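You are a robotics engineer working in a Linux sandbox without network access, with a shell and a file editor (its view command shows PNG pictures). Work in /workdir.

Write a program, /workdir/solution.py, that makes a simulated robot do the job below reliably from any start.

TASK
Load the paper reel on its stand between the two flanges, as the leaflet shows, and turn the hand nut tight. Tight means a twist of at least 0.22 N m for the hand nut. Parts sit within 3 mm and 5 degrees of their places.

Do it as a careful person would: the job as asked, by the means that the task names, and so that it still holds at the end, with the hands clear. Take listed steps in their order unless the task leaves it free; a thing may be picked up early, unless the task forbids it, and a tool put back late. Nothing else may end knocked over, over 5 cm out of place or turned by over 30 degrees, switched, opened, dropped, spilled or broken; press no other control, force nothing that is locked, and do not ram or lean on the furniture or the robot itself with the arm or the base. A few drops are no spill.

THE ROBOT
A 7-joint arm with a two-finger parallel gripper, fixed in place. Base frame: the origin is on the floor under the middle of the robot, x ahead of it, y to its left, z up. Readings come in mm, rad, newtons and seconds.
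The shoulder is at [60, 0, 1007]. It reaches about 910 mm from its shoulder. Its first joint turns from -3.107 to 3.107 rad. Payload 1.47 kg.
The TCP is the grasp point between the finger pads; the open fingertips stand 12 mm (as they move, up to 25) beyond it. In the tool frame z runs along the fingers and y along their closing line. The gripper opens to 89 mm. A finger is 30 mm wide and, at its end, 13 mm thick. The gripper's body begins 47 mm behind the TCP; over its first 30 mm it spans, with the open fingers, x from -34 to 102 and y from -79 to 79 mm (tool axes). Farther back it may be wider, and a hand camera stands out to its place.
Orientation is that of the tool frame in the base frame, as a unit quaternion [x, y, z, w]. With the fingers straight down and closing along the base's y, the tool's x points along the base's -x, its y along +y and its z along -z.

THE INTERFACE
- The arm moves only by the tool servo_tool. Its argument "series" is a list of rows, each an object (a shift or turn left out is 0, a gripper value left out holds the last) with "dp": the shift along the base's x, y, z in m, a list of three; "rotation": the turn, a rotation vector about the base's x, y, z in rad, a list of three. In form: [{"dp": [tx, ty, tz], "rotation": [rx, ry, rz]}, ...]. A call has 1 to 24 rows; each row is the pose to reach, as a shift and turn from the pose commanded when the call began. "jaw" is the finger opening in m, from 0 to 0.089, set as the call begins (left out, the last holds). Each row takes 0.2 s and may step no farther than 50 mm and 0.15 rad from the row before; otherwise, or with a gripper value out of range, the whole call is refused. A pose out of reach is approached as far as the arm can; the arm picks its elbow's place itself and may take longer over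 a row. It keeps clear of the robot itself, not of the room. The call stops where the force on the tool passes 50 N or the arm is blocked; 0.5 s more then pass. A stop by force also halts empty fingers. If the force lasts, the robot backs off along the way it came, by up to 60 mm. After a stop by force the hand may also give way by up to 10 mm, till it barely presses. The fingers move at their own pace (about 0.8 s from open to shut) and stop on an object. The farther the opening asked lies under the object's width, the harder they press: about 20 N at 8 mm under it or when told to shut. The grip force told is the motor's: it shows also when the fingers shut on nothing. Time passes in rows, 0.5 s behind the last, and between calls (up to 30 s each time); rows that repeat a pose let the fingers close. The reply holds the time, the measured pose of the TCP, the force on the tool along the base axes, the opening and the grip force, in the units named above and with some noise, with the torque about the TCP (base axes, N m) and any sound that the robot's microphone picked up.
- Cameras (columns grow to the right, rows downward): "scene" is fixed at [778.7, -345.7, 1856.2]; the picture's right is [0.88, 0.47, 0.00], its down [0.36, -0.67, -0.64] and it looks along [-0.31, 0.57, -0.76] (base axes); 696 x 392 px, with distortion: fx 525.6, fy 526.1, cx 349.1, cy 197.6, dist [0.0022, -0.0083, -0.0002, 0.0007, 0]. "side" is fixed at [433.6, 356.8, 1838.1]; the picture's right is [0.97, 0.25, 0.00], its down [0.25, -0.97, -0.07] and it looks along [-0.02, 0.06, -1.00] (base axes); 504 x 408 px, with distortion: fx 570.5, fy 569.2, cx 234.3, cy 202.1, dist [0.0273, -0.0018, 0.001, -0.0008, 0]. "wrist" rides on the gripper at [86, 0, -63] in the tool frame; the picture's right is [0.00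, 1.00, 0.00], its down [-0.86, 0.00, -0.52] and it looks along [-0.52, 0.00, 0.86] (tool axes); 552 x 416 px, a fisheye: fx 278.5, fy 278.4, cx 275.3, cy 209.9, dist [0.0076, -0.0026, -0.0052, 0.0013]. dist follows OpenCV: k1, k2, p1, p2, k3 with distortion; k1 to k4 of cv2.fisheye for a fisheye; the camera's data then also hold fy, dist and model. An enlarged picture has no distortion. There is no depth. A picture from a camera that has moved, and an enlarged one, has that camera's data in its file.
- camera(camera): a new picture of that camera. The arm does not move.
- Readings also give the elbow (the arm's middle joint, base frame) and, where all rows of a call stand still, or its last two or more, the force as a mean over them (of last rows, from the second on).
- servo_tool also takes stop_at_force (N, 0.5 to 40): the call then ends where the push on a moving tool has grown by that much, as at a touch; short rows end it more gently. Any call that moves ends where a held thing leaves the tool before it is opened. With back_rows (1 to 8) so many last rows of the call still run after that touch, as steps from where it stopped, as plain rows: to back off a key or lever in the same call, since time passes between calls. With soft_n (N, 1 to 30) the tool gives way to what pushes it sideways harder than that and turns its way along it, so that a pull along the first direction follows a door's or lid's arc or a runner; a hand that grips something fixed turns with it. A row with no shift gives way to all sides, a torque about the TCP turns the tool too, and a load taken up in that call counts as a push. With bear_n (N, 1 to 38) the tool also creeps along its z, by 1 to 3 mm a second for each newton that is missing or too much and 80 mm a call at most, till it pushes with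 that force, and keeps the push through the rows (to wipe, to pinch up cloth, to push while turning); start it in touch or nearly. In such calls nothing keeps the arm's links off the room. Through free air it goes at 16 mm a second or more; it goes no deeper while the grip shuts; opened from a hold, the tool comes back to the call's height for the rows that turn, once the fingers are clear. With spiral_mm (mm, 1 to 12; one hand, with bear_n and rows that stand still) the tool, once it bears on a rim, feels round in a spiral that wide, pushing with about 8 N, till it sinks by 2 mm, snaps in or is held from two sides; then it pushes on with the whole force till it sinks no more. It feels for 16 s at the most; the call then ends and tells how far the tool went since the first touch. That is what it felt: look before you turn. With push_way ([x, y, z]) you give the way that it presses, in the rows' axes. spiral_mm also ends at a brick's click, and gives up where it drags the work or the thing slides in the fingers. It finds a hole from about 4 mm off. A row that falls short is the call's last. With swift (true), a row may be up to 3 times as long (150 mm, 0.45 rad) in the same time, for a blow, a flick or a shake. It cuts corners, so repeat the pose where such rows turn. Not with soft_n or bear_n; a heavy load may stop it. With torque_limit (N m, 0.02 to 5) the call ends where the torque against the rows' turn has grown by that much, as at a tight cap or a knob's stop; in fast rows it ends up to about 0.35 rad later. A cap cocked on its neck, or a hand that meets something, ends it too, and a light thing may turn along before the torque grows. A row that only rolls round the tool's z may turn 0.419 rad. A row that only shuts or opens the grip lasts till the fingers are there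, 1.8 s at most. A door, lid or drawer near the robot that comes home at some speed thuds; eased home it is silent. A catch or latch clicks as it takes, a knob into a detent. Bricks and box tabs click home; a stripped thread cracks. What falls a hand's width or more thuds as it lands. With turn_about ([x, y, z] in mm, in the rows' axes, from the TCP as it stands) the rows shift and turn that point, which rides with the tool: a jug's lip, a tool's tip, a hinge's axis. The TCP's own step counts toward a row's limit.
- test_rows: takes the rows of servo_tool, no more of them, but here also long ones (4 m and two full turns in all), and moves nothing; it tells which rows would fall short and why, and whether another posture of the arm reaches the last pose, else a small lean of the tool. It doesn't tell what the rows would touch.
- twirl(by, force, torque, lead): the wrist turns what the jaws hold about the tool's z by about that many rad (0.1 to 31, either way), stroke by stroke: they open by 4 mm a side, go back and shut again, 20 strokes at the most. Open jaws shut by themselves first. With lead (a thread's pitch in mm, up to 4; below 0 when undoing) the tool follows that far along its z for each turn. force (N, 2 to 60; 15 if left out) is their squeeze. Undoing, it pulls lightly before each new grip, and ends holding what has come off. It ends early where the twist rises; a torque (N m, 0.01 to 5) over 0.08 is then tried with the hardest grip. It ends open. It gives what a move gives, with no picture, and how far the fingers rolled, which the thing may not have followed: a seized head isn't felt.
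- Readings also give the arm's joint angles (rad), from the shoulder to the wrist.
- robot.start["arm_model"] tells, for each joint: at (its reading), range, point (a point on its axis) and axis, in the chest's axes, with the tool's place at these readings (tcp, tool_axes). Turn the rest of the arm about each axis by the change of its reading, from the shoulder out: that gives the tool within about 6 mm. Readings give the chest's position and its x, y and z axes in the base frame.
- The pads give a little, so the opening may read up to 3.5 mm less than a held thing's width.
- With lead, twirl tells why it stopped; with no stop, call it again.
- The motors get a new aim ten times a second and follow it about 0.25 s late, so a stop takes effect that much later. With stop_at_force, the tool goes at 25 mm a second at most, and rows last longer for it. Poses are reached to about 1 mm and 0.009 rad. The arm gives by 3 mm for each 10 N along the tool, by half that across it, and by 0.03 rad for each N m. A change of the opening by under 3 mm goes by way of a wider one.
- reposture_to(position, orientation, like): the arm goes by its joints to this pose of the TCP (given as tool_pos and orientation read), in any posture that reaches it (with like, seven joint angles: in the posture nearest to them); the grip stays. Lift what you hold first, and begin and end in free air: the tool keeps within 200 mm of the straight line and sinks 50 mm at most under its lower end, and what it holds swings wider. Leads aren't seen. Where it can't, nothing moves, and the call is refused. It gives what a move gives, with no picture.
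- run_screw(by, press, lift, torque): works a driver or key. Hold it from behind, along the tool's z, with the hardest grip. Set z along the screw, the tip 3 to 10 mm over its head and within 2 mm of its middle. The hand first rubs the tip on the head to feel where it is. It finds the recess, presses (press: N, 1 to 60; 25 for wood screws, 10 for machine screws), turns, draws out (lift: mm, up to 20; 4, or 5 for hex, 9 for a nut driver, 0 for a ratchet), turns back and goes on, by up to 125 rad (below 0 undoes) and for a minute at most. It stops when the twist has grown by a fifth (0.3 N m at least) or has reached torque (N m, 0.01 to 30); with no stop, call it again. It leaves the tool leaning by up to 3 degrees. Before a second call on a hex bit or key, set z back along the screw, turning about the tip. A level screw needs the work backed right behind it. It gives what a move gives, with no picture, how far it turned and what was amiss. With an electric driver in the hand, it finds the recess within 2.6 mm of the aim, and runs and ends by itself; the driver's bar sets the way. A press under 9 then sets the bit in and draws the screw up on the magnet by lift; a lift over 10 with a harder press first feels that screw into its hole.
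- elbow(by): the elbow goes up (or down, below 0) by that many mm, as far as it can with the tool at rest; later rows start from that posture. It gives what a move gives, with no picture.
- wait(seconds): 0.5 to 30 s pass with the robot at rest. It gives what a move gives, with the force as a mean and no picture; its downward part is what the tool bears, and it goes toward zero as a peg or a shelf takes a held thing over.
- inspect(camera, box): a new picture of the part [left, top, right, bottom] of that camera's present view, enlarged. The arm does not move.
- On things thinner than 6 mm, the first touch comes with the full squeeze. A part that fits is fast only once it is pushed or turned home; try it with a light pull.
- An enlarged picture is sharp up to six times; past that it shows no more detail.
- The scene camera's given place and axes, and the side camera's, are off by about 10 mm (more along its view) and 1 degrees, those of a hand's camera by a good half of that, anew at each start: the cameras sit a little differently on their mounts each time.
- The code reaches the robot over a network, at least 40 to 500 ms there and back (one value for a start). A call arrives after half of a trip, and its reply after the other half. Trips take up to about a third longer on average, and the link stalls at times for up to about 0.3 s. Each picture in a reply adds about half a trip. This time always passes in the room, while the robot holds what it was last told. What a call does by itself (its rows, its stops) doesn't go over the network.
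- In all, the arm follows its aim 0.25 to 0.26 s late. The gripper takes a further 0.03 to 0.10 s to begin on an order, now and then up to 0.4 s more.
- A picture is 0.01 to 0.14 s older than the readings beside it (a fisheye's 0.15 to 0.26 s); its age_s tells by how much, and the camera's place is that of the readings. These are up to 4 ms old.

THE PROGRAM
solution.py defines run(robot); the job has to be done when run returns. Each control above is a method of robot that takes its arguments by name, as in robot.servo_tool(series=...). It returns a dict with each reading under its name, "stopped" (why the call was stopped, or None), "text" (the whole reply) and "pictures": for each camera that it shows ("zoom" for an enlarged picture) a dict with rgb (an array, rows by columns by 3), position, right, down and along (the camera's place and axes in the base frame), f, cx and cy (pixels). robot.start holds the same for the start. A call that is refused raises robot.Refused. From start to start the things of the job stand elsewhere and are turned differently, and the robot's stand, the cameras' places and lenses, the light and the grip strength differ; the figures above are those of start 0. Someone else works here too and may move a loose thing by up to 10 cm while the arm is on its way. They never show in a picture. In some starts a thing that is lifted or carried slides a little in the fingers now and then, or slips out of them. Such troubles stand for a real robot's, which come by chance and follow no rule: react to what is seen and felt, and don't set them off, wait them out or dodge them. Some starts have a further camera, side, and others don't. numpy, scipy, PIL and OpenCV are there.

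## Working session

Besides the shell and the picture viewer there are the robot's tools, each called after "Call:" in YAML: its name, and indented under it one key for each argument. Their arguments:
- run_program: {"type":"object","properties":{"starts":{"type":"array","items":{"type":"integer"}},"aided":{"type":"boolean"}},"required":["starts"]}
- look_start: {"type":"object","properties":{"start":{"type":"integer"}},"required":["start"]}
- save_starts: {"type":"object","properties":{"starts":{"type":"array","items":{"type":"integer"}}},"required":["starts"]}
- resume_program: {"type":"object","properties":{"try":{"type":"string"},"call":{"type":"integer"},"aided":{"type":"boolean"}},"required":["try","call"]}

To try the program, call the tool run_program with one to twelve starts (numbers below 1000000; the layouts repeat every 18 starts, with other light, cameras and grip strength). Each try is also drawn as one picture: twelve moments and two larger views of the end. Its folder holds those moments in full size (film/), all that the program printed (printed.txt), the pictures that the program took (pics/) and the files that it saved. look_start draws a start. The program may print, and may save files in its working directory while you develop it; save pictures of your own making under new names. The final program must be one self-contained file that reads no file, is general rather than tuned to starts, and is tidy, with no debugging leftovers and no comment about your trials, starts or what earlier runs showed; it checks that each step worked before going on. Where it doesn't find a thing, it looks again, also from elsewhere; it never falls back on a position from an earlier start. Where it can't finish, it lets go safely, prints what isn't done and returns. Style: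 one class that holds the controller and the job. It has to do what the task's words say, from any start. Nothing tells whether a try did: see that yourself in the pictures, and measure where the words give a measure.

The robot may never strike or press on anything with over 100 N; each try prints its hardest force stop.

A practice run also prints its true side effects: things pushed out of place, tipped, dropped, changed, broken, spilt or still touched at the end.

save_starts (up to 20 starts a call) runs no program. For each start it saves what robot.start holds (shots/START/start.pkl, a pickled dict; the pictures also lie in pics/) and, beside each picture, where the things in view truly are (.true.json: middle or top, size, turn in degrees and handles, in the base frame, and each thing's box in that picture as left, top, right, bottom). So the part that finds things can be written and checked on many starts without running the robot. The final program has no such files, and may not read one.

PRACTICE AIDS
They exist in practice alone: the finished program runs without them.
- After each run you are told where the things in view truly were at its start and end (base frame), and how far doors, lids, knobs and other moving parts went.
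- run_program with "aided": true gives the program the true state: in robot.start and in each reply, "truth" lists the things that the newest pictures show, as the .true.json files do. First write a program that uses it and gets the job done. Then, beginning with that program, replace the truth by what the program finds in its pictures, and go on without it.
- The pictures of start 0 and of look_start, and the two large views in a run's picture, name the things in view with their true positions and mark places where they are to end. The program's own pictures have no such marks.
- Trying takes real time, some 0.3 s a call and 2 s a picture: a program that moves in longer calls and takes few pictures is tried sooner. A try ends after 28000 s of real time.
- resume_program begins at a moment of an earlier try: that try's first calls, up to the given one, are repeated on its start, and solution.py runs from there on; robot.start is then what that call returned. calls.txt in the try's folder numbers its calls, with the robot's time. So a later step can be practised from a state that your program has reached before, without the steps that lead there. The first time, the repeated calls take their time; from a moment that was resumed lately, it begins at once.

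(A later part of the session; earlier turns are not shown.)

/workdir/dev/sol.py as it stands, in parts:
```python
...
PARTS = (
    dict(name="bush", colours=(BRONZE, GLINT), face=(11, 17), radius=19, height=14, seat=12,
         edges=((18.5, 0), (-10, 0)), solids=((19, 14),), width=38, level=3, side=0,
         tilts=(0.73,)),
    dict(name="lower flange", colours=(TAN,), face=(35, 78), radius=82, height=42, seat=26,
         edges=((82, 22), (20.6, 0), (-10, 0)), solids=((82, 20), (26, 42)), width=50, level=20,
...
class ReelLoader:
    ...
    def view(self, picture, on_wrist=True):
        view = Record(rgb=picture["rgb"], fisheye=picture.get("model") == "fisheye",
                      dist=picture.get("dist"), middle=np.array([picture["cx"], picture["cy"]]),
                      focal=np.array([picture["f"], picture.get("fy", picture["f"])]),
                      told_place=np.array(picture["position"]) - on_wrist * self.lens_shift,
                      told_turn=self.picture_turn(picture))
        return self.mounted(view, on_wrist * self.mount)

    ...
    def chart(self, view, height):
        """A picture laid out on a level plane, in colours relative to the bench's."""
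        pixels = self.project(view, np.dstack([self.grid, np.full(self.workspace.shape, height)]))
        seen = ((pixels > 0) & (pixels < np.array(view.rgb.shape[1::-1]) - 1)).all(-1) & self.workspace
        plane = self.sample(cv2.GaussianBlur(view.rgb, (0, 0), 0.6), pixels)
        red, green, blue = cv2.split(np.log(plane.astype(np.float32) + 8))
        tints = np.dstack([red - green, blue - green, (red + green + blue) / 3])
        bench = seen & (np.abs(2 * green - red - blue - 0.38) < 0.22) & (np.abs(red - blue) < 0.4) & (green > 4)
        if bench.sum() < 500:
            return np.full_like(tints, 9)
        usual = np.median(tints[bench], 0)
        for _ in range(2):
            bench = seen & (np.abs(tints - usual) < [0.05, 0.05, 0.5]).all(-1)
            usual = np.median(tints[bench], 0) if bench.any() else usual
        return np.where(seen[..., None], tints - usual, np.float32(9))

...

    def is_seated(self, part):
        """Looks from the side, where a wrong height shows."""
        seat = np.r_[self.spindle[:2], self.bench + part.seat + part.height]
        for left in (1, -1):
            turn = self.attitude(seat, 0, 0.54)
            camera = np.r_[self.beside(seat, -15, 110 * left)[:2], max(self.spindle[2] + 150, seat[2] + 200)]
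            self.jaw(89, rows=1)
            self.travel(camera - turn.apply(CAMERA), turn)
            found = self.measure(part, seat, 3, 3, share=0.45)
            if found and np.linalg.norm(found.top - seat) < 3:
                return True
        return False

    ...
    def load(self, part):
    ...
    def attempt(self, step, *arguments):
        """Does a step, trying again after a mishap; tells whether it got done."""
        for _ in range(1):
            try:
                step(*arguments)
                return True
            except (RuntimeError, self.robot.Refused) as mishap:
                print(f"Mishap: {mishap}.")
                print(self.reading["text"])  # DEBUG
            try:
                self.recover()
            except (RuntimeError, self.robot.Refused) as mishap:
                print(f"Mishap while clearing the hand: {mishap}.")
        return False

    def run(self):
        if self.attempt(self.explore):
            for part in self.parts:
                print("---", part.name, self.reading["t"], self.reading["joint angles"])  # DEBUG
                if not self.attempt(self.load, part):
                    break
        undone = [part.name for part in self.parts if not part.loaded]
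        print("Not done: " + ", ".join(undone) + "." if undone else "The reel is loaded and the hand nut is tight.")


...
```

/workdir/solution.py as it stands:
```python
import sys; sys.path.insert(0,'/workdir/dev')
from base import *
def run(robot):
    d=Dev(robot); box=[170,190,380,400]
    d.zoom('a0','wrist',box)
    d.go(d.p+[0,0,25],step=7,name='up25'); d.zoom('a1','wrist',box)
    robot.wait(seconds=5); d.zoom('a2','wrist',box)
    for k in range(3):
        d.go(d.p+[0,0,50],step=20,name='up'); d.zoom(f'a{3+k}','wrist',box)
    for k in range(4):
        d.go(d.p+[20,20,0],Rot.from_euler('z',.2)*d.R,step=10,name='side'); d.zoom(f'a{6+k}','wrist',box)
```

```bash
cd /workdir; cat runs/014_start14/printed.txt | cut -c1-400; cat runs/014_start14/calls.txt | cut -c1-200 | tail -25; ls runs/014_start14 runs/014_start14/film; cat dev/per.py | head -150
```

```text
   measure  [-0.66 -3.6   6.78] [0. 0.] 0.86
   measure  [ 1.17 -0.26  9.74] [0. 0.] 0.82
calib 7 [-6.26  0.61  9.26] [ 0.05  0.62 -0.23] [268.2 468.5 758.8] [480.9 242.4 764.8] 0.33 0.79
   measure  [-1.29  3.   -0.  ] [0. 0.] 1.0
   measure  [ 0.25  0.26 -0.  ] [0. 0.] 0.94
   measure bush [ 1.39 -0.2  -0.  ] [ 0. -0.] 0.89
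   measure lower flange [-2.58 -3.21 -0.  ] [-0. -0.] 0.88
   measure  [-0.33 -0.01 -1.32] [-0. -0.] 0.88
   measure reel [ 0.89  4.33 -0.  ] [-0. -0.] 0.97
   measure upper flange [-5.6  -0.18  0.  ] [0. 0.] 0.44
   measure upper flange [ 3.17 -5.11  0.  ] [-0. -0.] 0.91
   measure  [-0.03  0.21  0.34] [-0. -0.] 0.79
   measure brake collar [ 0.71 -3.45 -0.  ] [-0. -0.] 0.85
   measure hand nut [ 1.4  -2.76 -0.  ] [0. 0.] 0.56
plate -44.9 [420.1 421.3 895.3] 738.8
--- bush 47.3 [1.098, -0.271, -0.215, 2.199, -0.106, 0.67, 0.084]
pick bush [314.5 303.8 752.8] tilt 0.73 twist -0.8 side 0
   measure bush [-0.09  0.12 -0.01] [ 0. -0.] 0.81
   measure bush [ 0.29  0.15 -0.01] [ 0. -0.] 0.79
   grip 37.6 26.6 [-0.3  0.9 -0.4] [-0.1, 0.6, -0.6]
   lifted 37.6 [0.4, -0.9, -0.8]
Mishap: the bush slipped out of the fingers.
t: 79.0
tool_pos: [356.5, 353.4, 942.8]
orientation: [0.913, 0.198, 0.349, -0.075]
force: [0.1, -0.7, -1.1]
ft_torque: [0.02, -0.02, 0.05]
gripper_width: 0.0
gripper_force: 20.3
joint angles: [0.459, -0.291, 0.414, 2.618, -0.995, 0.23, 1.386]
elbow: [18.6, 1.1, 1300.1]
joints allow a turn about the tool's z of: [2.793, -4.538]
chest position: [0.1, -0.2, 1007.0]
chest axes: [[1.0, -0.0001, 0.0001], [0.0001, 1.0, 0.0002], [-0.0001, -0.0002, 1.0]]
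heard: thud
stopped in row 8: the held thing left the tool; the commanded pose is now the measured one
Not done: bush, lower flange, reel, upper flange, brake collar, hand nut.
42 49.2 s inspect
43 49.6 s inspect
44 50.1 s inspect
45 50.4 s inspect
46 51.0 s inspect
47 51.4 s inspect
48 53.9 s servo_tool
49 54.0 s camera
50 56.5 s servo_tool
51 59.3 s servo_tool
52 60.9 s servo_tool
53 60.9 s inspect
54 64.2 s servo_tool
55 64.3 s inspect
56 65.6 s servo_tool
57 66.5 s servo_tool
58 67.5 s servo_tool
59 69.1 s servo_tool
60 71.2 s servo_tool
61 72.8 s servo_tool
62 74.4 s servo_tool
63 76.8 s servo_tool
64 79.0 s servo_tool
65 79.9 s servo_tool
66 82.1 s servo_tool
runs/014_start14:
calls.txt
film
film.png
map.png
pics
printed.txt
solution.py

runs/014_start14/film:
00_0s.png
01_6s.png
02_12s.png
03_22s.png
04_30s.png
05_43s.png
06_48s.png
07_59s.png
08_66s.png
09_71s.png
10_82s.png
11_82s.png
from types import SimpleNamespace
import cv2
import numpy as np
from scipy.optimize import least_squares
from scipy.spatial.transform import Rotation

UP = np.array([0.0, 0.0, 1.0])
CELL = 3.0
class Per:
    def __init__(self, start):
        self.reading = start
        self.bench = 740.0
        self.shoulder = np.array([60., 0, 1007])
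        xs, ys = np.meshgrid(np.arange(-400, 1000, CELL), np.arange(-950, 950, CELL))
        self.grid = np.stack([xs, ys], -1)
        away = np.linalg.norm(self.grid - self.shoulder[:2], axis=-1)
        self.workspace = (away > 250) & (away < 950)
        wrist = start['pictures']['wrist']
        axes = np.column_stack([wrist['right'], wrist['down'], wrist['along']])
        self.mount = np.r_[axes.T @ (wrist['position'] - np.array(start['tool_pos'])), 0, 0, 0]

    def view(self, picture, tool=None):
        axes = Rotation.from_matrix(np.column_stack([picture['right'], picture['down'], picture['along']])).as_matrix()
        view = SimpleNamespace(rgb=picture['rgb'], fisheye=picture.get('model') == 'fisheye', dist=picture.get('dist'),
                               focal=np.array([picture['f'], picture.get('fy', picture['f'])]),
                               middle=np.array([picture['cx'], picture['cy']]),
                               place=np.array(picture['position']), axes=axes, told_axes=axes, tool=tool)
        if tool is not None:
            self.mount_view(view, self.mount)
        return view

    @staticmethod
    def mount_view(view, mount):
        view.place = view.tool + view.told_axes @ mount[:3]
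        view.axes = view.told_axes @ Rotation.from_rotvec(mount[3:]).as_matrix()

    @staticmethod
    def project(view, points):
        ray = (points - view.place) @ view.axes
        side, depth = ray[..., :2], ray[..., 2:]
        if view.fisheye:
            off = np.linalg.norm(side, axis=-1, keepdims=True) + 1e-9
            angle = np.minimum(np.arctan2(off, depth), 1.4)
            flat = side / off * angle * np.polyval([*view.dist[::-1], 1], angle ** 2)
        else:
            flat = side / np.maximum(depth, 1.0)
        return view.middle + view.focal * flat

    @staticmethod
    def rings(part, top, lean=(0, 0), count=72):
        """Points on the circular edges of a part, and their outward directions."""
        angle = np.linspace(0, 2 * np.pi, count, endpoint=False)
        outward = np.column_stack([np.cos(angle), np.sin(angle), np.zeros(count)])
        points = np.vstack([radius * outward - depth * UP for radius, depth in part.edges])
        return top + Rotation.from_rotvec([*lean, 0]).apply(points)

    def outline(self, view, part, top, lean=(0, 0)):
        pixels = self.project(view, self.rings(part, top, lean)).reshape(len(part.edges), -1, 2)
        along = (np.roll(pixels, -1, 1) - np.roll(pixels, 1, 1)).reshape(-1, 2)
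        return pixels.reshape(-1, 2), along[:, ::-1] * [1, -1] / np.linalg.norm(along, axis=1, keepdims=True)

    @staticmethod
    def sample(image, pixels):
        pixels = pixels.astype(np.float32)
        return cv2.remap(image, pixels[..., 0], pixels[..., 1], cv2.INTER_LINEAR, borderMode=cv2.BORDER_REPLICATE)

    def fit(self, view, part, guess, reach=12.0, rise=0.0, leaning=False):
        logs = np.log(view.rgb.astype(np.float32) + 12)
        scale = view.focal[0] / np.linalg.norm(guess - view.place)
        step = max(reach / 16, 1.5 / scale)
        blur = max(1.0, 0.55 * step * scale)
        soft = cv2.GaussianBlur(logs, (0, 0), blur)
        dy, dx = np.gradient(soft, axis=(0, 1))
        tensor = np.stack([((dx * dx - dy * dy).sum(-1)), (2 * dx * dy).sum(-1)], -1)
        tensor /= np.linalg.norm(tensor, axis=-1, keepdims=True) + (0.05 / blur) ** 2
        steps = np.arange(-reach, reach + step / 2, step)
        shifts = np.stack(np.meshgrid(steps, steps, 0.0), -1).reshape(-1, 3)
        sight = (view.place - guess) / (view.place - guess)[2]
        best, top = -np.inf, guess
        for lift in np.linspace(-rise, rise, 1 + 2 * int(np.ceil(rise / 4))):
            middle = guess + lift * sight
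            pixels, normals = self.outline(view, part, middle)
            doubled = np.column_stack([normals[:, 0] ** 2 - normals[:, 1] ** 2, 2 * normals.prod(1)])
            moved = self.project(view, self.rings(part, middle) + shifts[:, None])
            score = (self.sample(tensor, moved) * doubled).sum(-1).mean(-1)
            if score.max() > best:
                best, top = score.max(), middle + shifts[score.argmax()]
        sharp = cv2.GaussianBlur(logs, (0, 0), 0.9)
        start = np.r_[top[:2], guess[2], 0, 0]
        pose = np.r_[top, 0, 0]
        stiffness = np.array([0, 0, 0.3 if rise else 30, *[3 if leaning else 3000] * 2])
        for window in (2 * blur + 2, blur + 2, 2.5, 2):
            pixels, normals = self.outline(view, part, pose[:3], pose[3:])
            offsets = np.arange(-window - 0.75, window + 0.8, 0.25)
            profile = self.sample(sharp, pixels[:, None] + offsets[:, None] * normals[:, None])
            slope = np.linalg.norm(profile[:, 6:] - profile[:, :-6], axis=-1)
            peak = slope.argmax(1)
            found = (peak > 0) & (peak < slope.shape[1] - 1) & (slope.max(1) > 0.04)
            edges = pixels + offsets[3:-3][peak, None] * normals
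            def misfit(trial):
                across = ((self.project(view, self.rings(part, trial[:3], trial[3:])) - edges) * normals).sum(1)
                return np.r_[across * found, (trial - start) * stiffness * 0.1]
            pose = least_squares(misfit, pose, loss='cauchy', f_scale=window / 4, x_scale=[1, 1, 1, 0.02, 0.02]).x
        agree = (found & (np.abs(misfit(pose)[:-5]) < 1.0)).reshape(len(part.edges), -1).mean(1)
        return SimpleNamespace(top=pose[:3], lean=pose[3:], agree=agree, score=best, res=misfit(pose)[:-5].reshape(len(part.edges), -1))

    def chart(self, view, height):
        """A picture laid out on a level plane, as tints relative to the bench's; NaN where unseen."""
        pixels = self.project(view, np.dstack([self.grid, np.full(self.workspace.shape, height)]))
        seen = ((pixels > 0) & (pixels < np.array(view.rgb.shape[1::-1]) - 1)).all(-1) & self.workspace
        red, green, blue = cv2.split(np.log(self.sample(cv2.GaussianBlur(view.rgb, (0, 0), 0.6), pixels).astype(np.float32) + 8))
        tints = np.dstack([red - green, blue - green, (red + green + blue) / 3])
        bench = seen & (np.abs(tints[..., :2].sum(-1) + 0.38) < 0.22) & (np.abs(red - blue) < 0.4) & (tints[..., 2] > 4)
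        for _ in range(3):
            usual = np.median(tints[bench], 0)
            bench = seen & (np.abs(tints - usual) < [0.05, 0.05, 0.5]).all(-1)
        tints -= usual
        tints[~seen] = 9
        return tints

    @staticmethod
    def likeness(tints, colour):
        middle, spread = np.float32(colour)
        return np.exp(-0.25 * (((tints - middle) / spread) ** 2).sum(-1) ** 2)

    @staticmethod
    def band(image, inner, outer):
        half = int(outer / CELL) + 1
        away = CELL * np.hypot(*np.mgrid[-half:half + 1, -half:half + 1])
        kernel = ((away >= inner) & (away <= outer)).astype(np.float32)
        return cv2.filter2D(image, -1, kernel / kernel.sum(), borderType=cv2.BORDER_CONSTANT)

    def spot(self, view, kind, height, count=3):
        tints = self.chart(view, height)
        like = np.max([self.likeness(tints, colour) for colour in kind.colours], 0)
        inner, outer = kind.face
        score = self.band(like, inner, outer) - self.band(like, kind.radius + 5, kind.radius + 14)
        if kind.hollow: score -= 0.5 * self.band(like, 0, 0.6 * inner)
        score *= np.minimum(1, 3 * self.band(self.likeness(tints, BENCH), kind.radius + 5, kind.radius + 20))
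        found = []
        for _ in range(count):
            cell = np.unravel_index(score.argmax(), score.shape)
            found.append((np.array([*self.grid[cell], height]), score[cell]))
            score[np.linalg.norm(self.grid - self.grid[cell], axis=-1) < 1.5 * kind.radius] = 0
        return found
BENCH=((0, 0, -0.1), (0.09, 0.09, 0.7))
N=SimpleNamespace
KINDS=dict(
 flange0=N(colours=[((.39,-.11,.1),(.17,.13,.45))],face=(35,78),radius=82,h=22,hollow=1),
 bush0=N(colours=[((.4,-.55,-.25),(.22,.3,.6)),((.2,-.25,.35),(.2,.25,.4))],face=(11,17),radius=19,h=14,hollow=1),
```

View /workdir/start0/pics/000_scene.png

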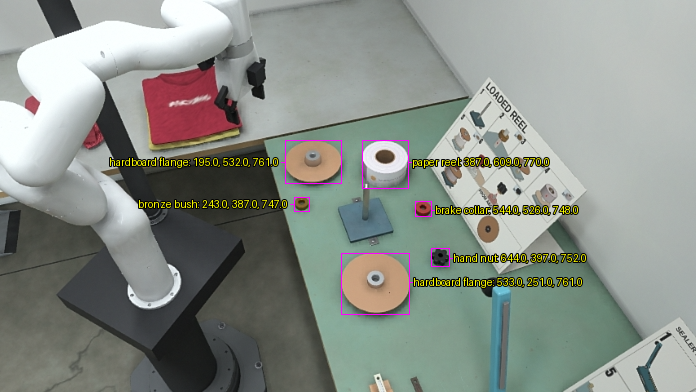

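```bash
cd /workdir; df -h . | tail -1; du -sh runs; ls runs/014_start14/pics | head -40; head -20 runs/014_start14/calls.txt; ls runs/015_start14/pics | head; cat runs/015_start14/calls.txt | tail -5
```

```text
/dev/vda        252G  2.3G   79G   3% /
800M	runs
000_scene.json
000_scene.png
000_side.json
000_side.png
000_wrist.json
000_wrist.png
005_scene.json
005_scene.png
007_wrist.json
007_wrist.png
009_wrist.json
009_wrist.png
010_zoom.json
010_zoom.png
012_zoom.json
012_zoom.png
014_wrist.json
014_wrist.png
015_zoom.json
015_zoom.png
018_wrist.json
018_wrist.png
019_zoom.json
019_zoom.png
021_wrist.json
021_wrist.png
022_zoom.json
022_zoom.png
023_zoom.json
023_zoom.png
026_wrist.json
026_wrist.png
027_zoom.json
027_zoom.png
030_wrist.json
030_wrist.png
031_zoom.json
031_zoom.png
033_wrist.json
033_wrist.png
1 3.3 s servo_tool
2 6.5 s servo_tool
3 7.2 s servo_tool
4 7.4 s camera
5 10.1 s servo_tool
6 10.2 s camera
7 12.1 s servo_tool
8 12.1 s camera
9 12.4 s inspect
10 12.9 s inspect
11 17.0 s servo_tool
12 17.0 s camera
13 17.1 s inspect
14 22.4 s servo_tool
15 22.4 s camera
16 22.5 s inspect
17 25.6 s servo_tool
18 25.7 s camera
19 25.8 s inspect
20 26.4 s inspect
075_zoom.json
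075_zoom.png
077_zoom.json
077_zoom.png
080_zoom.json
080_zoom.png
082_zoom.json
082_zoom.png
084_zoom.json
084_zoom.png
76 87.4 s inspect
77 88.9 s servo_tool
78 89.0 s inspect
79 90.4 s servo_tool
80 90.5 s inspect
```

```bash
cd /workdir; cat > dev/tail.py <<'EOF'


# ---------------------------------------------------------------- development harness
import pickle as _pickle, copy as _copy


class _Spy:
    def __init__(s, robot, n):
        s.robot, s.n, s.start, s.Refused = robot, n, robot.start, robot.Refused
        s.trace = []

    def __getattr__(s, name):
        f = getattr(s.robot, name)

        def g(**kw):
            s.n += 1
            r = f(**kw)
            if name not in ("camera", "inspect", "test_rows"):
                s.trace.append(f"{s.n} {name} t={r['t']} p={r['tool_pos']} F={r['force']} w={r['gripper_width']} g={r['gripper_force']} "
                               f"q={r['joint angles']} {r.get('heard') or ''} {r['stopped'] or ''} "
                               + " ".join(f"{k}={v}" for k, v in kw.items() if k != 'series'))
                if r.get("heard"):
                    print("      heard", r["heard"], "call", s.n)
            return r
        return g


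class _Dev(ReelLoader):
    fits = []

    def snap(self, tag):
        state = {k: v for k, v in self.__dict__.items() if k not in ("robot",)}
        _pickle.dump(state, open(f"state_{self.robot.n:03d}_{tag.replace(' ', '_')}.pkl", "wb"))
        print(f"  [{self.robot.n}] {tag} t={self.reading['t']} q={self.reading['joint angles']}")

    def fit(self, view, thing, guess, *a, **k):
        found = super().fit(view, thing, guess, *a, **k)
        v = _copy.copy(view)
        v.rgb = cv2.imencode(".png", view.rgb)[1]
        self.fits.append((self.robot.n, v, _copy.copy(thing), guess, a, k, found, self.place, self.turn, self.held is not None))
        return found


for _name in ("load", "thread", "tighten", "pick", "is_seated", "recover"):
    def _wrap(name):
        def method(self, *a, **k):
            self.snap(name + "_" + (getattr(a[0], "name", "") if a else ""))
            return getattr(ReelLoader, name)(self, *a, **k)
        return method
    if hasattr(ReelLoader, _name):
        setattr(_Dev, _name, _wrap(_name))


def run(robot):
    if RESUME:
        self = _Dev.__new__(_Dev)
        self.__dict__.update(_pickle.load(open(RESUME, "rb")))
        for part, spec in zip(self.parts, PARTS):
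            part.__dict__.update(spec)
        self.robot = _Spy(robot, int(RESUME.split("state_")[1][:3]))
        self.reading = robot.start
    else:
        self = _Dev(_Spy(robot, 0))
    try:
        exec(CODE, globals(), dict(self=self))
    finally:
        _pickle.dump(self.fits, open("fits.pkl", "wb"))
        open("trace.txt", "w").write("\n".join(self.robot.trace) + "\n")
EOF
cat > dev/mk.py <<'EOF'
import sys, glob
src = open('/workdir/dev/sol.py').read()
resume = None; code = "self.run()"
if len(sys.argv) > 1 and sys.argv[1] != '-':
    resume = glob.glob('/workdir/runs/' + sys.argv[1])[0]
if len(sys.argv) > 2:
    code = sys.argv[2]
    if code.endswith('.py'): code = open(code).read()
open('/workdir/solution.py', 'w').write(src + f"\nRESUME = {resume!r}\nCODE = {code!r}\n" + open('/workdir/dev/tail.py').read())
print(resume)
EOF
python3 - <<'EOF'
import re
s=open('/workdir/dev/sol.py').read()
s=s.replace("for _ in range(1):\n            try:","for _ in range(2):\n            try:")
s=s.replace('''                print("---", part.name, self.reading["t"], self.reading["joint angles"])  # DEBUG
                if not self.attempt(self.load, part):''','''                if not part.loaded and not self.attempt(self.load, part):''')
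s=s.replace("if self.attempt(self.explore):","if self.spindle is not None or self.attempt(self.explore):")
s=s.replace('''                print(self.reading["text"])  # DEBUG
''','''                print("      ", self.reading["text"].replace("\\n", "; ")[:900])  # DEBUG
''')
open('/workdir/dev/sol.py','w').write(s)
EOF
python3 dev/mk.py
```

```text
None
```

Call:
run_program:
  starts: [1,3,9]

```text
start 1: the program ran to its end; ended at 84 s after 66 calls; force stops 0; side effects: none; picture: runs/016_start1/film.png
truly, at the start (base frame, mm): bronze bush middle [643.0, 368.0, 747.0], turned 53.0 degrees; hardboard flange middle [224.0, 514.0, 761.0], turned -42.0 degrees; paper reel middle [436.0, 579.0, 770.0], turned 47.0 degrees; hardboard flange middle [563.0, 237.0, 761.0], turned -60.0 degrees; brake collar middle [532.0, 476.0, 748.0], turned 36.0 degrees; hand nut middle [721.0, 395.0, 752.0], turned -55.0 degrees
truly, at the end (base frame, mm): bronze bush middle [643.0, 368.0, 747.0], turned 53.0 degrees; hardboard flange middle [224.0, 514.0, 761.0], turned -42.0 degrees; paper reel middle [436.0, 579.0, 770.0], turned 47.0 degrees; hardboard flange middle [563.0, 237.0, 761.0], turned -60.0 degrees; brake collar middle [532.0, 476.0, 748.0], turned 36.0 degrees; hand nut middle [721.0, 395.0, 752.0], turned -55.0 degrees
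   measure  [-0.68 -2.65 -0.36] [ 0. -0.] 0.82
   measure  [ -6.18  -0.48 -10.1 ] [ 0. -0.] 0.78
calib 7 [ 0.63  6.63 -4.26] [-0.87 -0.56 -0.52] [224.2 514.3 759.7] [562.6 236.4 765.7] 1.1 4.94
Mishap: the views of the flanges do not agree.
       t: 40.1; tool_pos: [230.1, 508.6, 1056.9]; orientation: [0.791, 0.57, 0.184, -0.127]; force: [0.1, -0.2, 0.5]; ft_torque: [0.01, -0.03, 0.0]; gripper_width: 88.9; gripper_force: 0.1; joint angles: [1.986, -0.171, -0.696, 2.087, -0.192, 0.742, 0.134]; elbow: [94.4, 4.0, 1299.3]; joints allow a turn about the tool's z of: [2.967, -3.665]; chest position: [0.1, 0.2, 1006.9]; chest axes: [[1.0, 0.0, 0.0], [0.0, 1.0, 0.0], [0.0, 0.0, 1.0]]
  [31] recover_ t=40.1 q=[1.986, -0.171, -0.696, 2.087, -0.192, 0.742, 0.134]
   measure  [-1.23 -5.8  -0.36] [ 0. -0.] 0.79
   measure  [-6.07 -0.57 -9.95] [ 0. -0.] 0.76
calib 7 [ 1.07  7.33 -4.9 ] [-0.76 -0.62 -0.62] [224.6 514.3 760.2] [562.6 236.3 766.4] 1.35 6.11
Mishap: the views of the flanges do not agree.
       t: 80.2; tool_pos: [230.1, 510.2, 1056.3]; orientation: [0.789, 0.572, 0.179, -0.13]; force: [-0.3, 0.5, -0.6]; ft_torque: [0.01, 0.02, 0.05]; gripper_width: 88.9; gripper_force: 0.0; joint angles: [2.36, -0.25, -1.031, 2.072, -0.335, 0.77, 0.23]; elbow: [125.2, -1.9, 1300.1]; joints allow a turn about the tool's z of: [2.967, -3.84]; chest position: [0.1, 0.2, 1006.9]; chest axes: [[1.0, 0.0, 0.0], [0.0, 1.0, 0.0], [0.0, 0.0, 1.0]]
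  [64] recover_ t=80.2 q=[2.36, -0.25, -1.031, 2.072, -0.335, 0.77, 0.23]
Not done: bush, lower flange, reel, upper flange, brake collar, hand nut.

start 3: the program ran to its end; ended at 86 s after 67 calls; force stops 0; side effects: none; picture: runs/016_start3/film.png
truly, at the start (base frame, mm): bronze bush middle [724.0, 281.0, 747.0], turned -81.0 degrees; hardboard flange middle [192.0, 439.0, 761.0], turned -44.0 degrees; paper reel middle [330.0, 643.0, 770.0], turned -26.0 degrees; hardboard flange middle [489.0, 193.0, 761.0], turned -80.0 degrees; brake collar middle [497.0, 489.0, 748.0], turned 48.0 degrees; hand nut middle [657.0, 392.0, 752.0], turned -35.0 degrees
truly, at the end (base frame, mm): bronze bush middle [724.0, 281.0, 747.0], turned -81.0 degrees; hardboard flange middle [192.0, 439.0, 761.0], turned -44.0 degrees; paper reel middle [330.0, 643.0, 770.0], turned -26.0 degrees; hardboard flange middle [489.0, 193.0, 761.0], turned -80.0 degrees; brake collar middle [497.0, 489.0, 748.0], turned 48.0 degrees; hand nut middle [657.0, 392.0, 752.0], turned -35.0 degrees
   measure  [-1.72 -6.08 -1.75] [-0. -0.] 0.79
   measure  [ -6.99   0.34 -11.64] [-0.  0.] 0.79
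calib 7 [-1.64  7.14 -7.28] [ 0.54 -0.69  0.71] [192.  439.3 759.9] [489.2 193.1 766.1] 0.86 3.76
Mishap: the views of the flanges do not agree.
       t: 42.0; tool_pos: [194.0, 423.5, 1054.8]; orientation: [0.786, 0.576, 0.179, -0.136]; force: [0.6, 0.4, -0.5]; ft_torque: [-0.02, -0.01, 0.02]; gripper_width: 88.8; gripper_force: 0.0; joint angles: [1.295, -0.449, -0.031, 2.384, -0.01, 0.752, 0.007]; elbow: [38.6, -78.3, 1294.2]; joints allow a turn about the tool's z of: [3.491, -3.84]; chest position: [-0.0, 0.0, 1007.0]; chest axes: [[1.0, 0.0, 0.0], [0.0, 1.0, 0.0], [0.0, 0.0, 1.0]]
  [32] recover_ t=42.0 q=[1.295, -0.449, -0.031, 2.384, -0.01, 0.752, 0.007]
   measure  [-1.49 -6.06 -1.26] [-0.  0.] 0.79
   measure  [ -6.32  -2.86 -11.09] [-0.  0.] 0.79
calib 7 [-2.5   7.1  -7.59] [ 0.52 -0.56  0.61] [192.  439.2 760.1] [489.1 193.3 766.5] 0.59 2.48
Mishap: the views of the flanges do not agree.
       t: 82.4; tool_pos: [195.8, 424.0, 1055.7]; orientation: [0.788, 0.574, 0.179, -0.131]; force: [-0.2, 0.6, -0.6]; ft_torque: [0.0, 0.0, -0.04]; gripper_width: 88.8; gripper_force: 0.0; joint angles: [1.566, -0.459, -0.267, 2.372, -0.19, 0.775, 0.145]; elbow: [72.4, -84.7, 1291.9]; joints allow a turn about the tool's z of: [3.491, -3.84]; chest position: [-0.0, 0.0, 1007.0]; chest axes: [[1.0, 0.0, 0.0], [0.0, 1.0, 0.0], [0.0, 0.0, 1.0]]
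  [65] recover_ t=82.4 q=[1.566, -0.459, -0.267, 2.372, -0.19, 0.775, 0.145]
Not done: bush, lower flange, reel, upper flange, brake collar, hand nut.

start 9: the program ran to its end; ended at 634 s after 321 calls; force stops 0; side effects: none; picture: runs/016_start9/film.png
truly, at the start (base frame, mm): bronze bush middle [412.0, 510.0, 747.0], turned 128.0 degrees; hardboard flange middle [138.0, 529.0, 761.0], turned -37.0 degrees; paper reel middle [298.0, 647.0, 770.0], turned 165.0 degrees; hardboard flange middle [467.0, 218.0, 761.0], turned -75.0 degrees; brake collar middle [555.0, 373.0, 748.0], turned 54.0 degrees; hand nut middle [592.0, 455.0, 752.0], turned -24.0 degrees
truly, at the end (base frame, mm): bronze bush middle [350.0, 421.0, 759.0], turned -176.0 degrees; hardboard flange middle [350.0, 421.0, 787.0], turned -73.0 degrees; paper reel middle [351.0, 421.0, 816.0], turned 150.0 degrees; hardboard flange middle [350.0, 421.0, 845.0], turned -51.0 degrees; brake collar middle [350.0, 421.0, 874.0], turned 72.0 degrees; hand nut middle [350.0, 421.0, 894.0], turned -35.0 degrees; leaflet middle [600.0, 676.0, 873.0], turned -45.0 degrees
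.7]
mean force: [-0.02, 0.03, 0.11]
ft_torque: [-0.01, -0.01, -0.03]
gripper_width: 61.0
gripper_force: 0.0
joint angles: [0.456, 0.213, 0.543, 1.974, -0.122, 0.977, -0.445]
elbow: [141.3, 69.7, 1286.0]
chest position: [-0.0, -0.1, 1007.1]
chest axes: [[1.0, 0.0, 0.0], [0.0, 1.0, 0.0], [0.0, 0.0
  [287] is_seated_hand nut t=597.4 q=[0.447, 0.161, 0.55, 1.901, -0.084, 1.096, -0.469]
   measure hand nut [ 1.41 -0.51 -3.04] [0. 0.] 0.73
   measure hand nut [-1.53  0.92 -2.45] [-0. -0.] 0.72
Mishap: the hand nut is not on its seat.
       t: 605.4; tool_pos: [409.4, 312.3, 1007.4]; orientation: [0.854, 0.447, 0.236, -0.124]; force: [-0.6, 0.1, -0.2]; ft_torque: [0.02, -0.03, 0.03]; gripper_width: 88.9; gripper_force: 0.2; joint angles: [0.525, -0.351, 0.166, 2.47, 0.398, 0.527, -0.564]; elbow: [10.1, -21.6, 1300.1]; joints allow a turn about the tool's z of: [4.014, -3.491]; chest position: [-0.0, -0.1, 1007.1]; chest axes: [[1.0, 0.0, 0.0], [0.0, 1.0, 0.0], [0.0, 0.0, 1.0]]
  [293] recover_ t=605.4 q=[0.525, -0.351, 0.166, 2.47, 0.398, 0.527, -0.564]
  [295] load_hand nut t=608.7 q=[0.525, -0.351, 0.166, 2.47, 0.396, 0.525, -0.564]
   measure hand nut [ 7.07  1.62 -0.  ] [0. 0.] 0.24
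   measure hand nut [-3.11  3.63 -0.  ] [ 0. -0.] 0.14
   measure hand nut [ 4.48 -1.48 -0.  ] [0. 0.] 0.19
   measure hand nut [ 4.27 -2.77 -0.  ] [0. 0.] 0.18
   measure hand nut [-1.62  4.5   0.  ] [ 0. -0.] 0.11
   measure hand nut [14.28 -7.82  0.  ] [-0. -0.] 0.15
   measure hand nut [ 6.62  1.35 -0.  ] [-0.  0.] 0.26
   measure hand nut [ 4.91 -9.64 -0.  ] [-0. -0.] 0.14
   measure hand nut [-10.64  -2.53  -0.  ] [-0.  0.] 0.13
   measure hand nut [ 0.83 12.01 -0.  ] [-0. -0.] 0.1
   measure hand nut [7.1  7.69 0.  ] [-0. -0.] 0.08
   measure hand nut [  3.82 -10.51   0.  ] [-0.  0.] 0.12
   measure hand nut [ 9.27  2.06 -0.  ] [0. 0.] 0.1
   measure hand nut [ 6.76 -2.47 -0.  ] [ 0. -0.] 0.15
Mishap: not found on the bench: hand nut.
       t: 628.8; tool_pos: [312.1, 532.1, 1081.2]; orientation: [0.817, 0.512, 0.225, -0.141]; force: [0.0, -0.6, 0.1]; ft_torque: [-0.01, 0.01, 0.01]; gripper_width: 88.9; gripper_force: 0.2; joint angles: [0.567, -0.014, 0.559, 1.937, 0.005, 0.677, 0.005]; elbow: [78.7, 46.0, 1300.3]; joints allow a turn about the tool's z of: [2.967, -2.967]; chest position: [-0.0, -0.1, 1007.1]; chest axes: [[1.0, 0.0, 0.0], [0.0, 1.0, 0.0], [0.0, 0.0, 1.0]]
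  [319] recover_ t=628.8 q=[0.567, -0.014, 0.559, 1.937, 0.005, 0.677, 0.005]
Not done: hand nut.
```

```bash
cd /workdir; grep -v "^[a-z ]*[a-z_]*: " runs/016_start9/printed.txt | cut -c1-260 | head -150
```

```text
   measure  [-0.7  -6.15  1.57] [-0.  0.] 0.85
   measure  [-4.25  1.52 12.17] [-0. -0.] 0.78
calib 7 [-0.62  1.9   6.73] [ 0.38 -0.45 -0.52] [138.  529.3 759.5] [467.3 218.4 765.6] 0.3 0.75
   measure  [ 1.75  0.06 -0.  ] [-0.  0.] 1.0
   measure bush [ 0.24 -0.89 -0.  ] [-0.  0.] 0.97
   measure lower flange [-1.02 -5.61  0.  ] [0. 0.] 0.93
   measure  [0.29 0.01 0.73] [0. 0.] 0.89
   measure reel [0.44 4.32 0.  ] [0. 0.] 0.93
   measure upper flange [-4.1  -2.52  0.  ] [0. 0.] 0.34
   measure upper flange [-1.85 -3.93 -0.  ] [0. 0.] 0.44
   measure brake collar [ 2.12 -2.63 -0.  ] [-0.  0.] 0.89
   measure hand nut [ 3.2  -2.26 -0.  ] [-0.  0.] 0.53
   measure hand nut [ 6.74  0.86 -0.  ] [ 0. -0.] 0.24
   measure upper flange [ 1.19 -1.4  -0.  ] [0. 0.] 1.0
   measure  [ 0.    0.03 -0.45] [0. 0.] 1.0
   measure hand nut [ 0.1   0.79 -0.  ] [-0.  0.] 0.48
   measure hand nut [ 4.49 -2.08 -0.  ] [0. 0.] 0.23
   measure hand nut [ 1.89 11.87  0.  ] [ 0. -0.] 0.15
   measure hand nut [ 2.77 -2.2  -0.  ] [0. 0.] 0.58
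plate -44.9 [350.8 421.  896. ] 739.5
  [55] load_bush t=66.9 q=[1.326, -0.552, -0.047, 2.433, -0.049, 0.721, 0.044]
  [57] pick_bush t=71.2 q=[1.161, -0.417, -0.176, 2.327, -0.117, 0.688, 0.077]
pick bush [412.2 510.  753.5] tilt 0.73 twist -0.6 side 0
   measure bush [-0.06 -0.4  -0.  ] [ 0. -0.] 0.74
   measure bush [ 0.06 -0.27 -0.01] [ 0. -0.] 0.94
pick bush [412.2 509.3 753.5] tilt 0.73 twist 0.6 side 0
   measure bush [ 0.06  0.74 -0.  ] [0. 0.] 0.78
   measure bush [ 0.09  0.15 -0.01] [ 0. -0.] 0.88
pick bush [412.4 510.2 753.5] tilt 0.73 twist -1.0 side 0
   measure bush [-0.67 -0.68 -0.  ] [ 0. -0.] 0.96
   measure bush [ 0.67 -0.34 -0.01] [ 0. -0.] 0.77
   grip 38.0 22.7 [ 0.2 -0.1 -0.4] [0.3, 0.4, 0.5]
   lifted 38.0 [0.5, -0.5, -0.5]
  [87] thread_bush t=119.9 q=[1.333, 0.614, -0.232, 1.843, -0.993, 0.651, 1.998]
   measure bush [ 0.8  -1.19 -0.3 ] [ 0. -0.] 0.88
   thread bush touched False short 16.1 [0.7, -0.8, -0.4] 38.0 [ 0.4 -0.1 16.1]
   released [-0.1, -0.5, 0.3]
  [98] is_seated_bush t=143.1 q=[0.325, 0.283, 0.555, 2.251, -2.634, 0.086, 2.463]
   measure bush [ 0.07 -0.53 -1.91] [0. 0.] 0.76
  [102] load_lower flange t=148.9 q=[-0.789, 0.515, 2.054, 2.487, -1.145, 0.632, 1.11]
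  [104] pick_lower flange t=151.5 q=[-0.932, 0.82, 2.217, 2.248, -0.948, 1.049, 0.663]
pick lower flange [138.  529.3 781.5] tilt 0.73 twist -0.0 side 0
   measure lower flange [ 0.63 -0.14  0.  ] [0. 0.] 0.93
   measure lower flange [-0.16 -0.08  0.  ] [0. 0.] 0.96
   cone -0.17 50.0 [-0.   0.1  0.6]
   cone -0.06 50.6 [-0.4  0.7  0.5]
   cone 0.06 50.2 [0.  0.3 0.6]
   cone 0.17 49.3 [0.4 0.  0.6]
   grip 49.3 22.7 [ 1.3 -0.   0.6] [-0.2, -0.9, 3.6]
   lifted 49.3 [-0.4, -0.3, -1.9]
  [143] thread_lower flange t=207.3 q=[0.185, 0.705, 1.077, 2.251, -2.255, 0.241, 1.548]
   measure lower flange [1.5  0.36 0.11] [-0.     0.004] 0.89
   thread lower flange touched True short 0.1 [-0.1, -0.1, 0.2] 49.3 [0.3 0.3 0.1]
   released [-0.3, 0.8, -0.7]
  [154] is_seated_lower flange t=230.2 q=[-1.175, -0.595, 1.881, 2.517, -0.937, -0.679, 1.086]
   measure lower flange [ 0.39  0.38 -0.45] [0. 0.] 0.83
  [158] load_reel t=234.9 q=[-0.892, 0.442, 2.131, 2.501, -1.044, 0.559, 1.042]
  [160] pick_reel t=237.5 q=[-0.997, 0.763, 2.238, 2.255, -0.894, 0.988, 0.635]
pick reel [298.4 647.2 799.5] tilt 0.35 twist -0.0 side 42.5
   measure reel [ 1.14 -0.14  0.  ] [0. 0.] 0.84
   measure reel [-1.01 -0.39  0.01] [-0.  0.] 0.69
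   grip 44.2 22.8 [-1.2 -0.8  0.7] [0.0, 0.8, 1.4]
   lifted 44.2 [-0.2, 0.0, -5.2]
  [174] thread_reel t=260.0 q=[0.442, 0.939, 0.955, 1.55, -1.005, 0.782, 0.476]
   measure reel [0.71 0.67 0.46] [ 0.009 -0.001] 0.81
   thread reel touched True short 10.6 [-0.8, 0.8, -5.1] 44.2 [ 2.1 -1.5 10.6]
   released [1.0, 1.0, 1.3]
  [184] is_seated_reel t=281.4 q=[-0.593, 0.452, 1.471, 2.302, -0.785, 0.559, 0.454]
   measure reel [ 0.8   0.04 -0.53] [0. 0.] 0.94
  [188] load_upper flange t=286.1 q=[-1.002, 0.386, 2.225, 2.51, -0.97, 0.506, 0.995]
  [190] pick_upper flange t=288.7 q=[-1.056, 0.719, 2.265, 2.265, -0.831, 0.946, 0.592]
pick upper flange [467.2 218.5 781.5] tilt 0.5 twist -0.0 side 0
   measure upper flange [-0.02 -0.19  0.  ] [0. 0.] 0.85
   measure upper flange [ 0.2  -0.42 -0.  ] [0. 0.] 0.88
   grip 39.0 23.2 [-0.4 -0.4  0.5] [-0.2, 0.7, 0.0]
   lifted 39.0 [0.7, 0.1, -2.5]
  [202] thread_upper flange t=308.1 q=[-1.025, 0.496, 1.361, 2.512, -1.59, 0.34, 1.192]
   measure upper flange [ 0.88 -1.13 -0.08] [0.005 0.002] 0.81
   thread upper flange touched True short 0.3 [0.4, -1.5, -2.3] 38.1 [0.3 0.1 0.3]
   released [0.4, -0.5, 0.9]
  [213] is_seated_upper flange t=328.4 q=[-0.686, 0.353, 1.618, 2.398, -0.911, 0.379, 0.672]
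   measure upper flange [-0.1   0.45 -0.16] [0. 0.] 0.86
  [217] load_brake collar t=332.9 q=[-0.944, 0.463, 2.21, 2.475, -0.963, 0.611, 0.976]
  [219] pick_brake collar t=335.6 q=[-1.047, 0.735, 2.26, 2.276, -0.857, 0.942, 0.613]
pick brake collar [555.1 373.3 755.5] tilt 0.62 twist -0.0 side 0
   measure brake collar [ 0.08 -0.66 -0.01] [ 0. -0.] 0.89
   measure brake collar [ 0.22  0.03 -0.  ] [ 0. -0.] 0.72
   grip 42.1 22.6 [ 0.7 -0.2 -0.7] [0.1, 0.5, 0.7]
   lifted 42.1 [-0.3, 0.2, -0.6]
  [233] thread_brake collar t=357.6 q=[-0.218, 0.766, 0.841, 1.976, -1.716, 0.333, 1.253]
   measure brake collar [ 1.27 -0.89  0.26] [-0.  0.] 0.83
   thread brake collar touched True short 0.4 [-0.6, -0.5, 0.7] 42.1 [0.3 0.2 0.4]
   released [-0.4, 0.3, 0.4]
  [244] is_seated_brake collar t=376.2 q=[-0.843, 0.333, 1.721, 2.45, -1.126, 0.241, 0.857]
   measure brake collar [ 0.44 -0.58 -1.25] [-0. -0.] 0.78
  [248] load_hand nut t=380.5 q=[-0.923, 0.515, 2.224, 2.452, -0.965, 0.689, 0.97]
  [250] pick_hand nut t=383.1 q=[-1.018, 0.75, 2.253, 2.262, -0.873, 0.976, 0.625]
pick hand nut [591.8 454.7 763.5] tilt 0.62 twist -0.0 side 0
   measure hand nut [ 0.81 -0.73 -0.  ] [ 0. -0.] 0.58
   measure hand nut [ 0.1   0.04 -0.  ] [-0.  0.] 0.56
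   grip 41.7 22.6 [-0.3 -0.2 -0. ] [-0.4, 0.1, 0.6]
   lifted 41.7 [-0.5, 0.3, -0.4]
  [261] thread_hand nut t=402.1 q=[0.003, 0.929, 0.794, 1.677, -1.477, 0.405, 0.983]
   measure hand nut [ 0.4  -0.7  -1.37] [ 0. -0.] 0.57
   thread hand nut touched True short 9.0 [-0.1, 0.3, -0.2] 41.2 [ 0.1 -0.4  9. ]
  [269] tighten_ t=415.3 q=[-0.831, 0.358, 1.716, 2.445, -1.141, 0.271, 0.862]
   released [0.6, 1.1, -0.4]
   twirl [349.8, 421.5, 917.4] t: 496.9
   twirl [349.8, 420.4, 914.5] t: 559.3
   twirl [350.1, 421.4, 913.5] t: 593.9
  [287] is_seated_hand nut t=597.4 q=[0.447, 0.161, 0.55, 1.901, -0.084, 1.096, -0.469]
   measure hand nut [ 1.41 -0.51 -3.04] [0. 0.] 0.73
   measure hand nut [-1.53  0.92 -2.45] [-0. -0.] 0.72
Mishap: the hand nut is not on its seat.
  [293] recover_ t=605.4 q=[0.525, -0.351, 0.166, 2.47, 0.398, 0.527, -0.564]
  [295] load_hand nut t=608.7 q=[0.525, -0.351, 0.166, 2.47, 0.396, 0.525, -0.564]
   measure hand nut [ 7.07  1.62 -0.  ] [0. 0.] 0.24
   measure hand nut [-3.11  3.63 -0.  ] [ 0. -0.] 0.14
   measure hand nut [ 4.48 -1.48 -0.  ] [0. 0.] 0.19
   measure hand nut [ 4.27 -2.77 -0.  ] [0. 0.] 0.18
   measure hand nut [-1.62  4.5   0.  ] [ 0. -0.] 0.11
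   measure hand nut [14.28 -7.82  0.  ] [-0. -0.] 0.15
   measure hand nut [ 6.62  1.35 -0.  ] [-0.  0.] 0.26
   measure hand nut [ 4.91 -9.64 -0.  ] [-0. -0.] 0.14
   measure hand nut [-10.64  -2.53  -0.  ] [-0.  0.] 0.13
   measure hand nut [ 0.83 12.01 -0.  ] [-0. -0.] 0.1
   measure hand nut [7.1  7.69 0.  ] [-0. -0.] 0.08
   measure hand nut [  3.82 -10.51   0.  ] [-0.  0.] 0.12
   measure hand nut [ 9.27  2.06 -0.  ] [0. 0.] 0.1
   measure hand nut [ 6.76 -2.47 -0.  ] [ 0. -0.] 0.15
Mishap: not found on the bench: hand nut.
  [319] recover_ t=628.8 q=[0.567, -0.014, 0.559, 1.937, 0.005, 0.677, 0.005]
Not done: hand nut.
```

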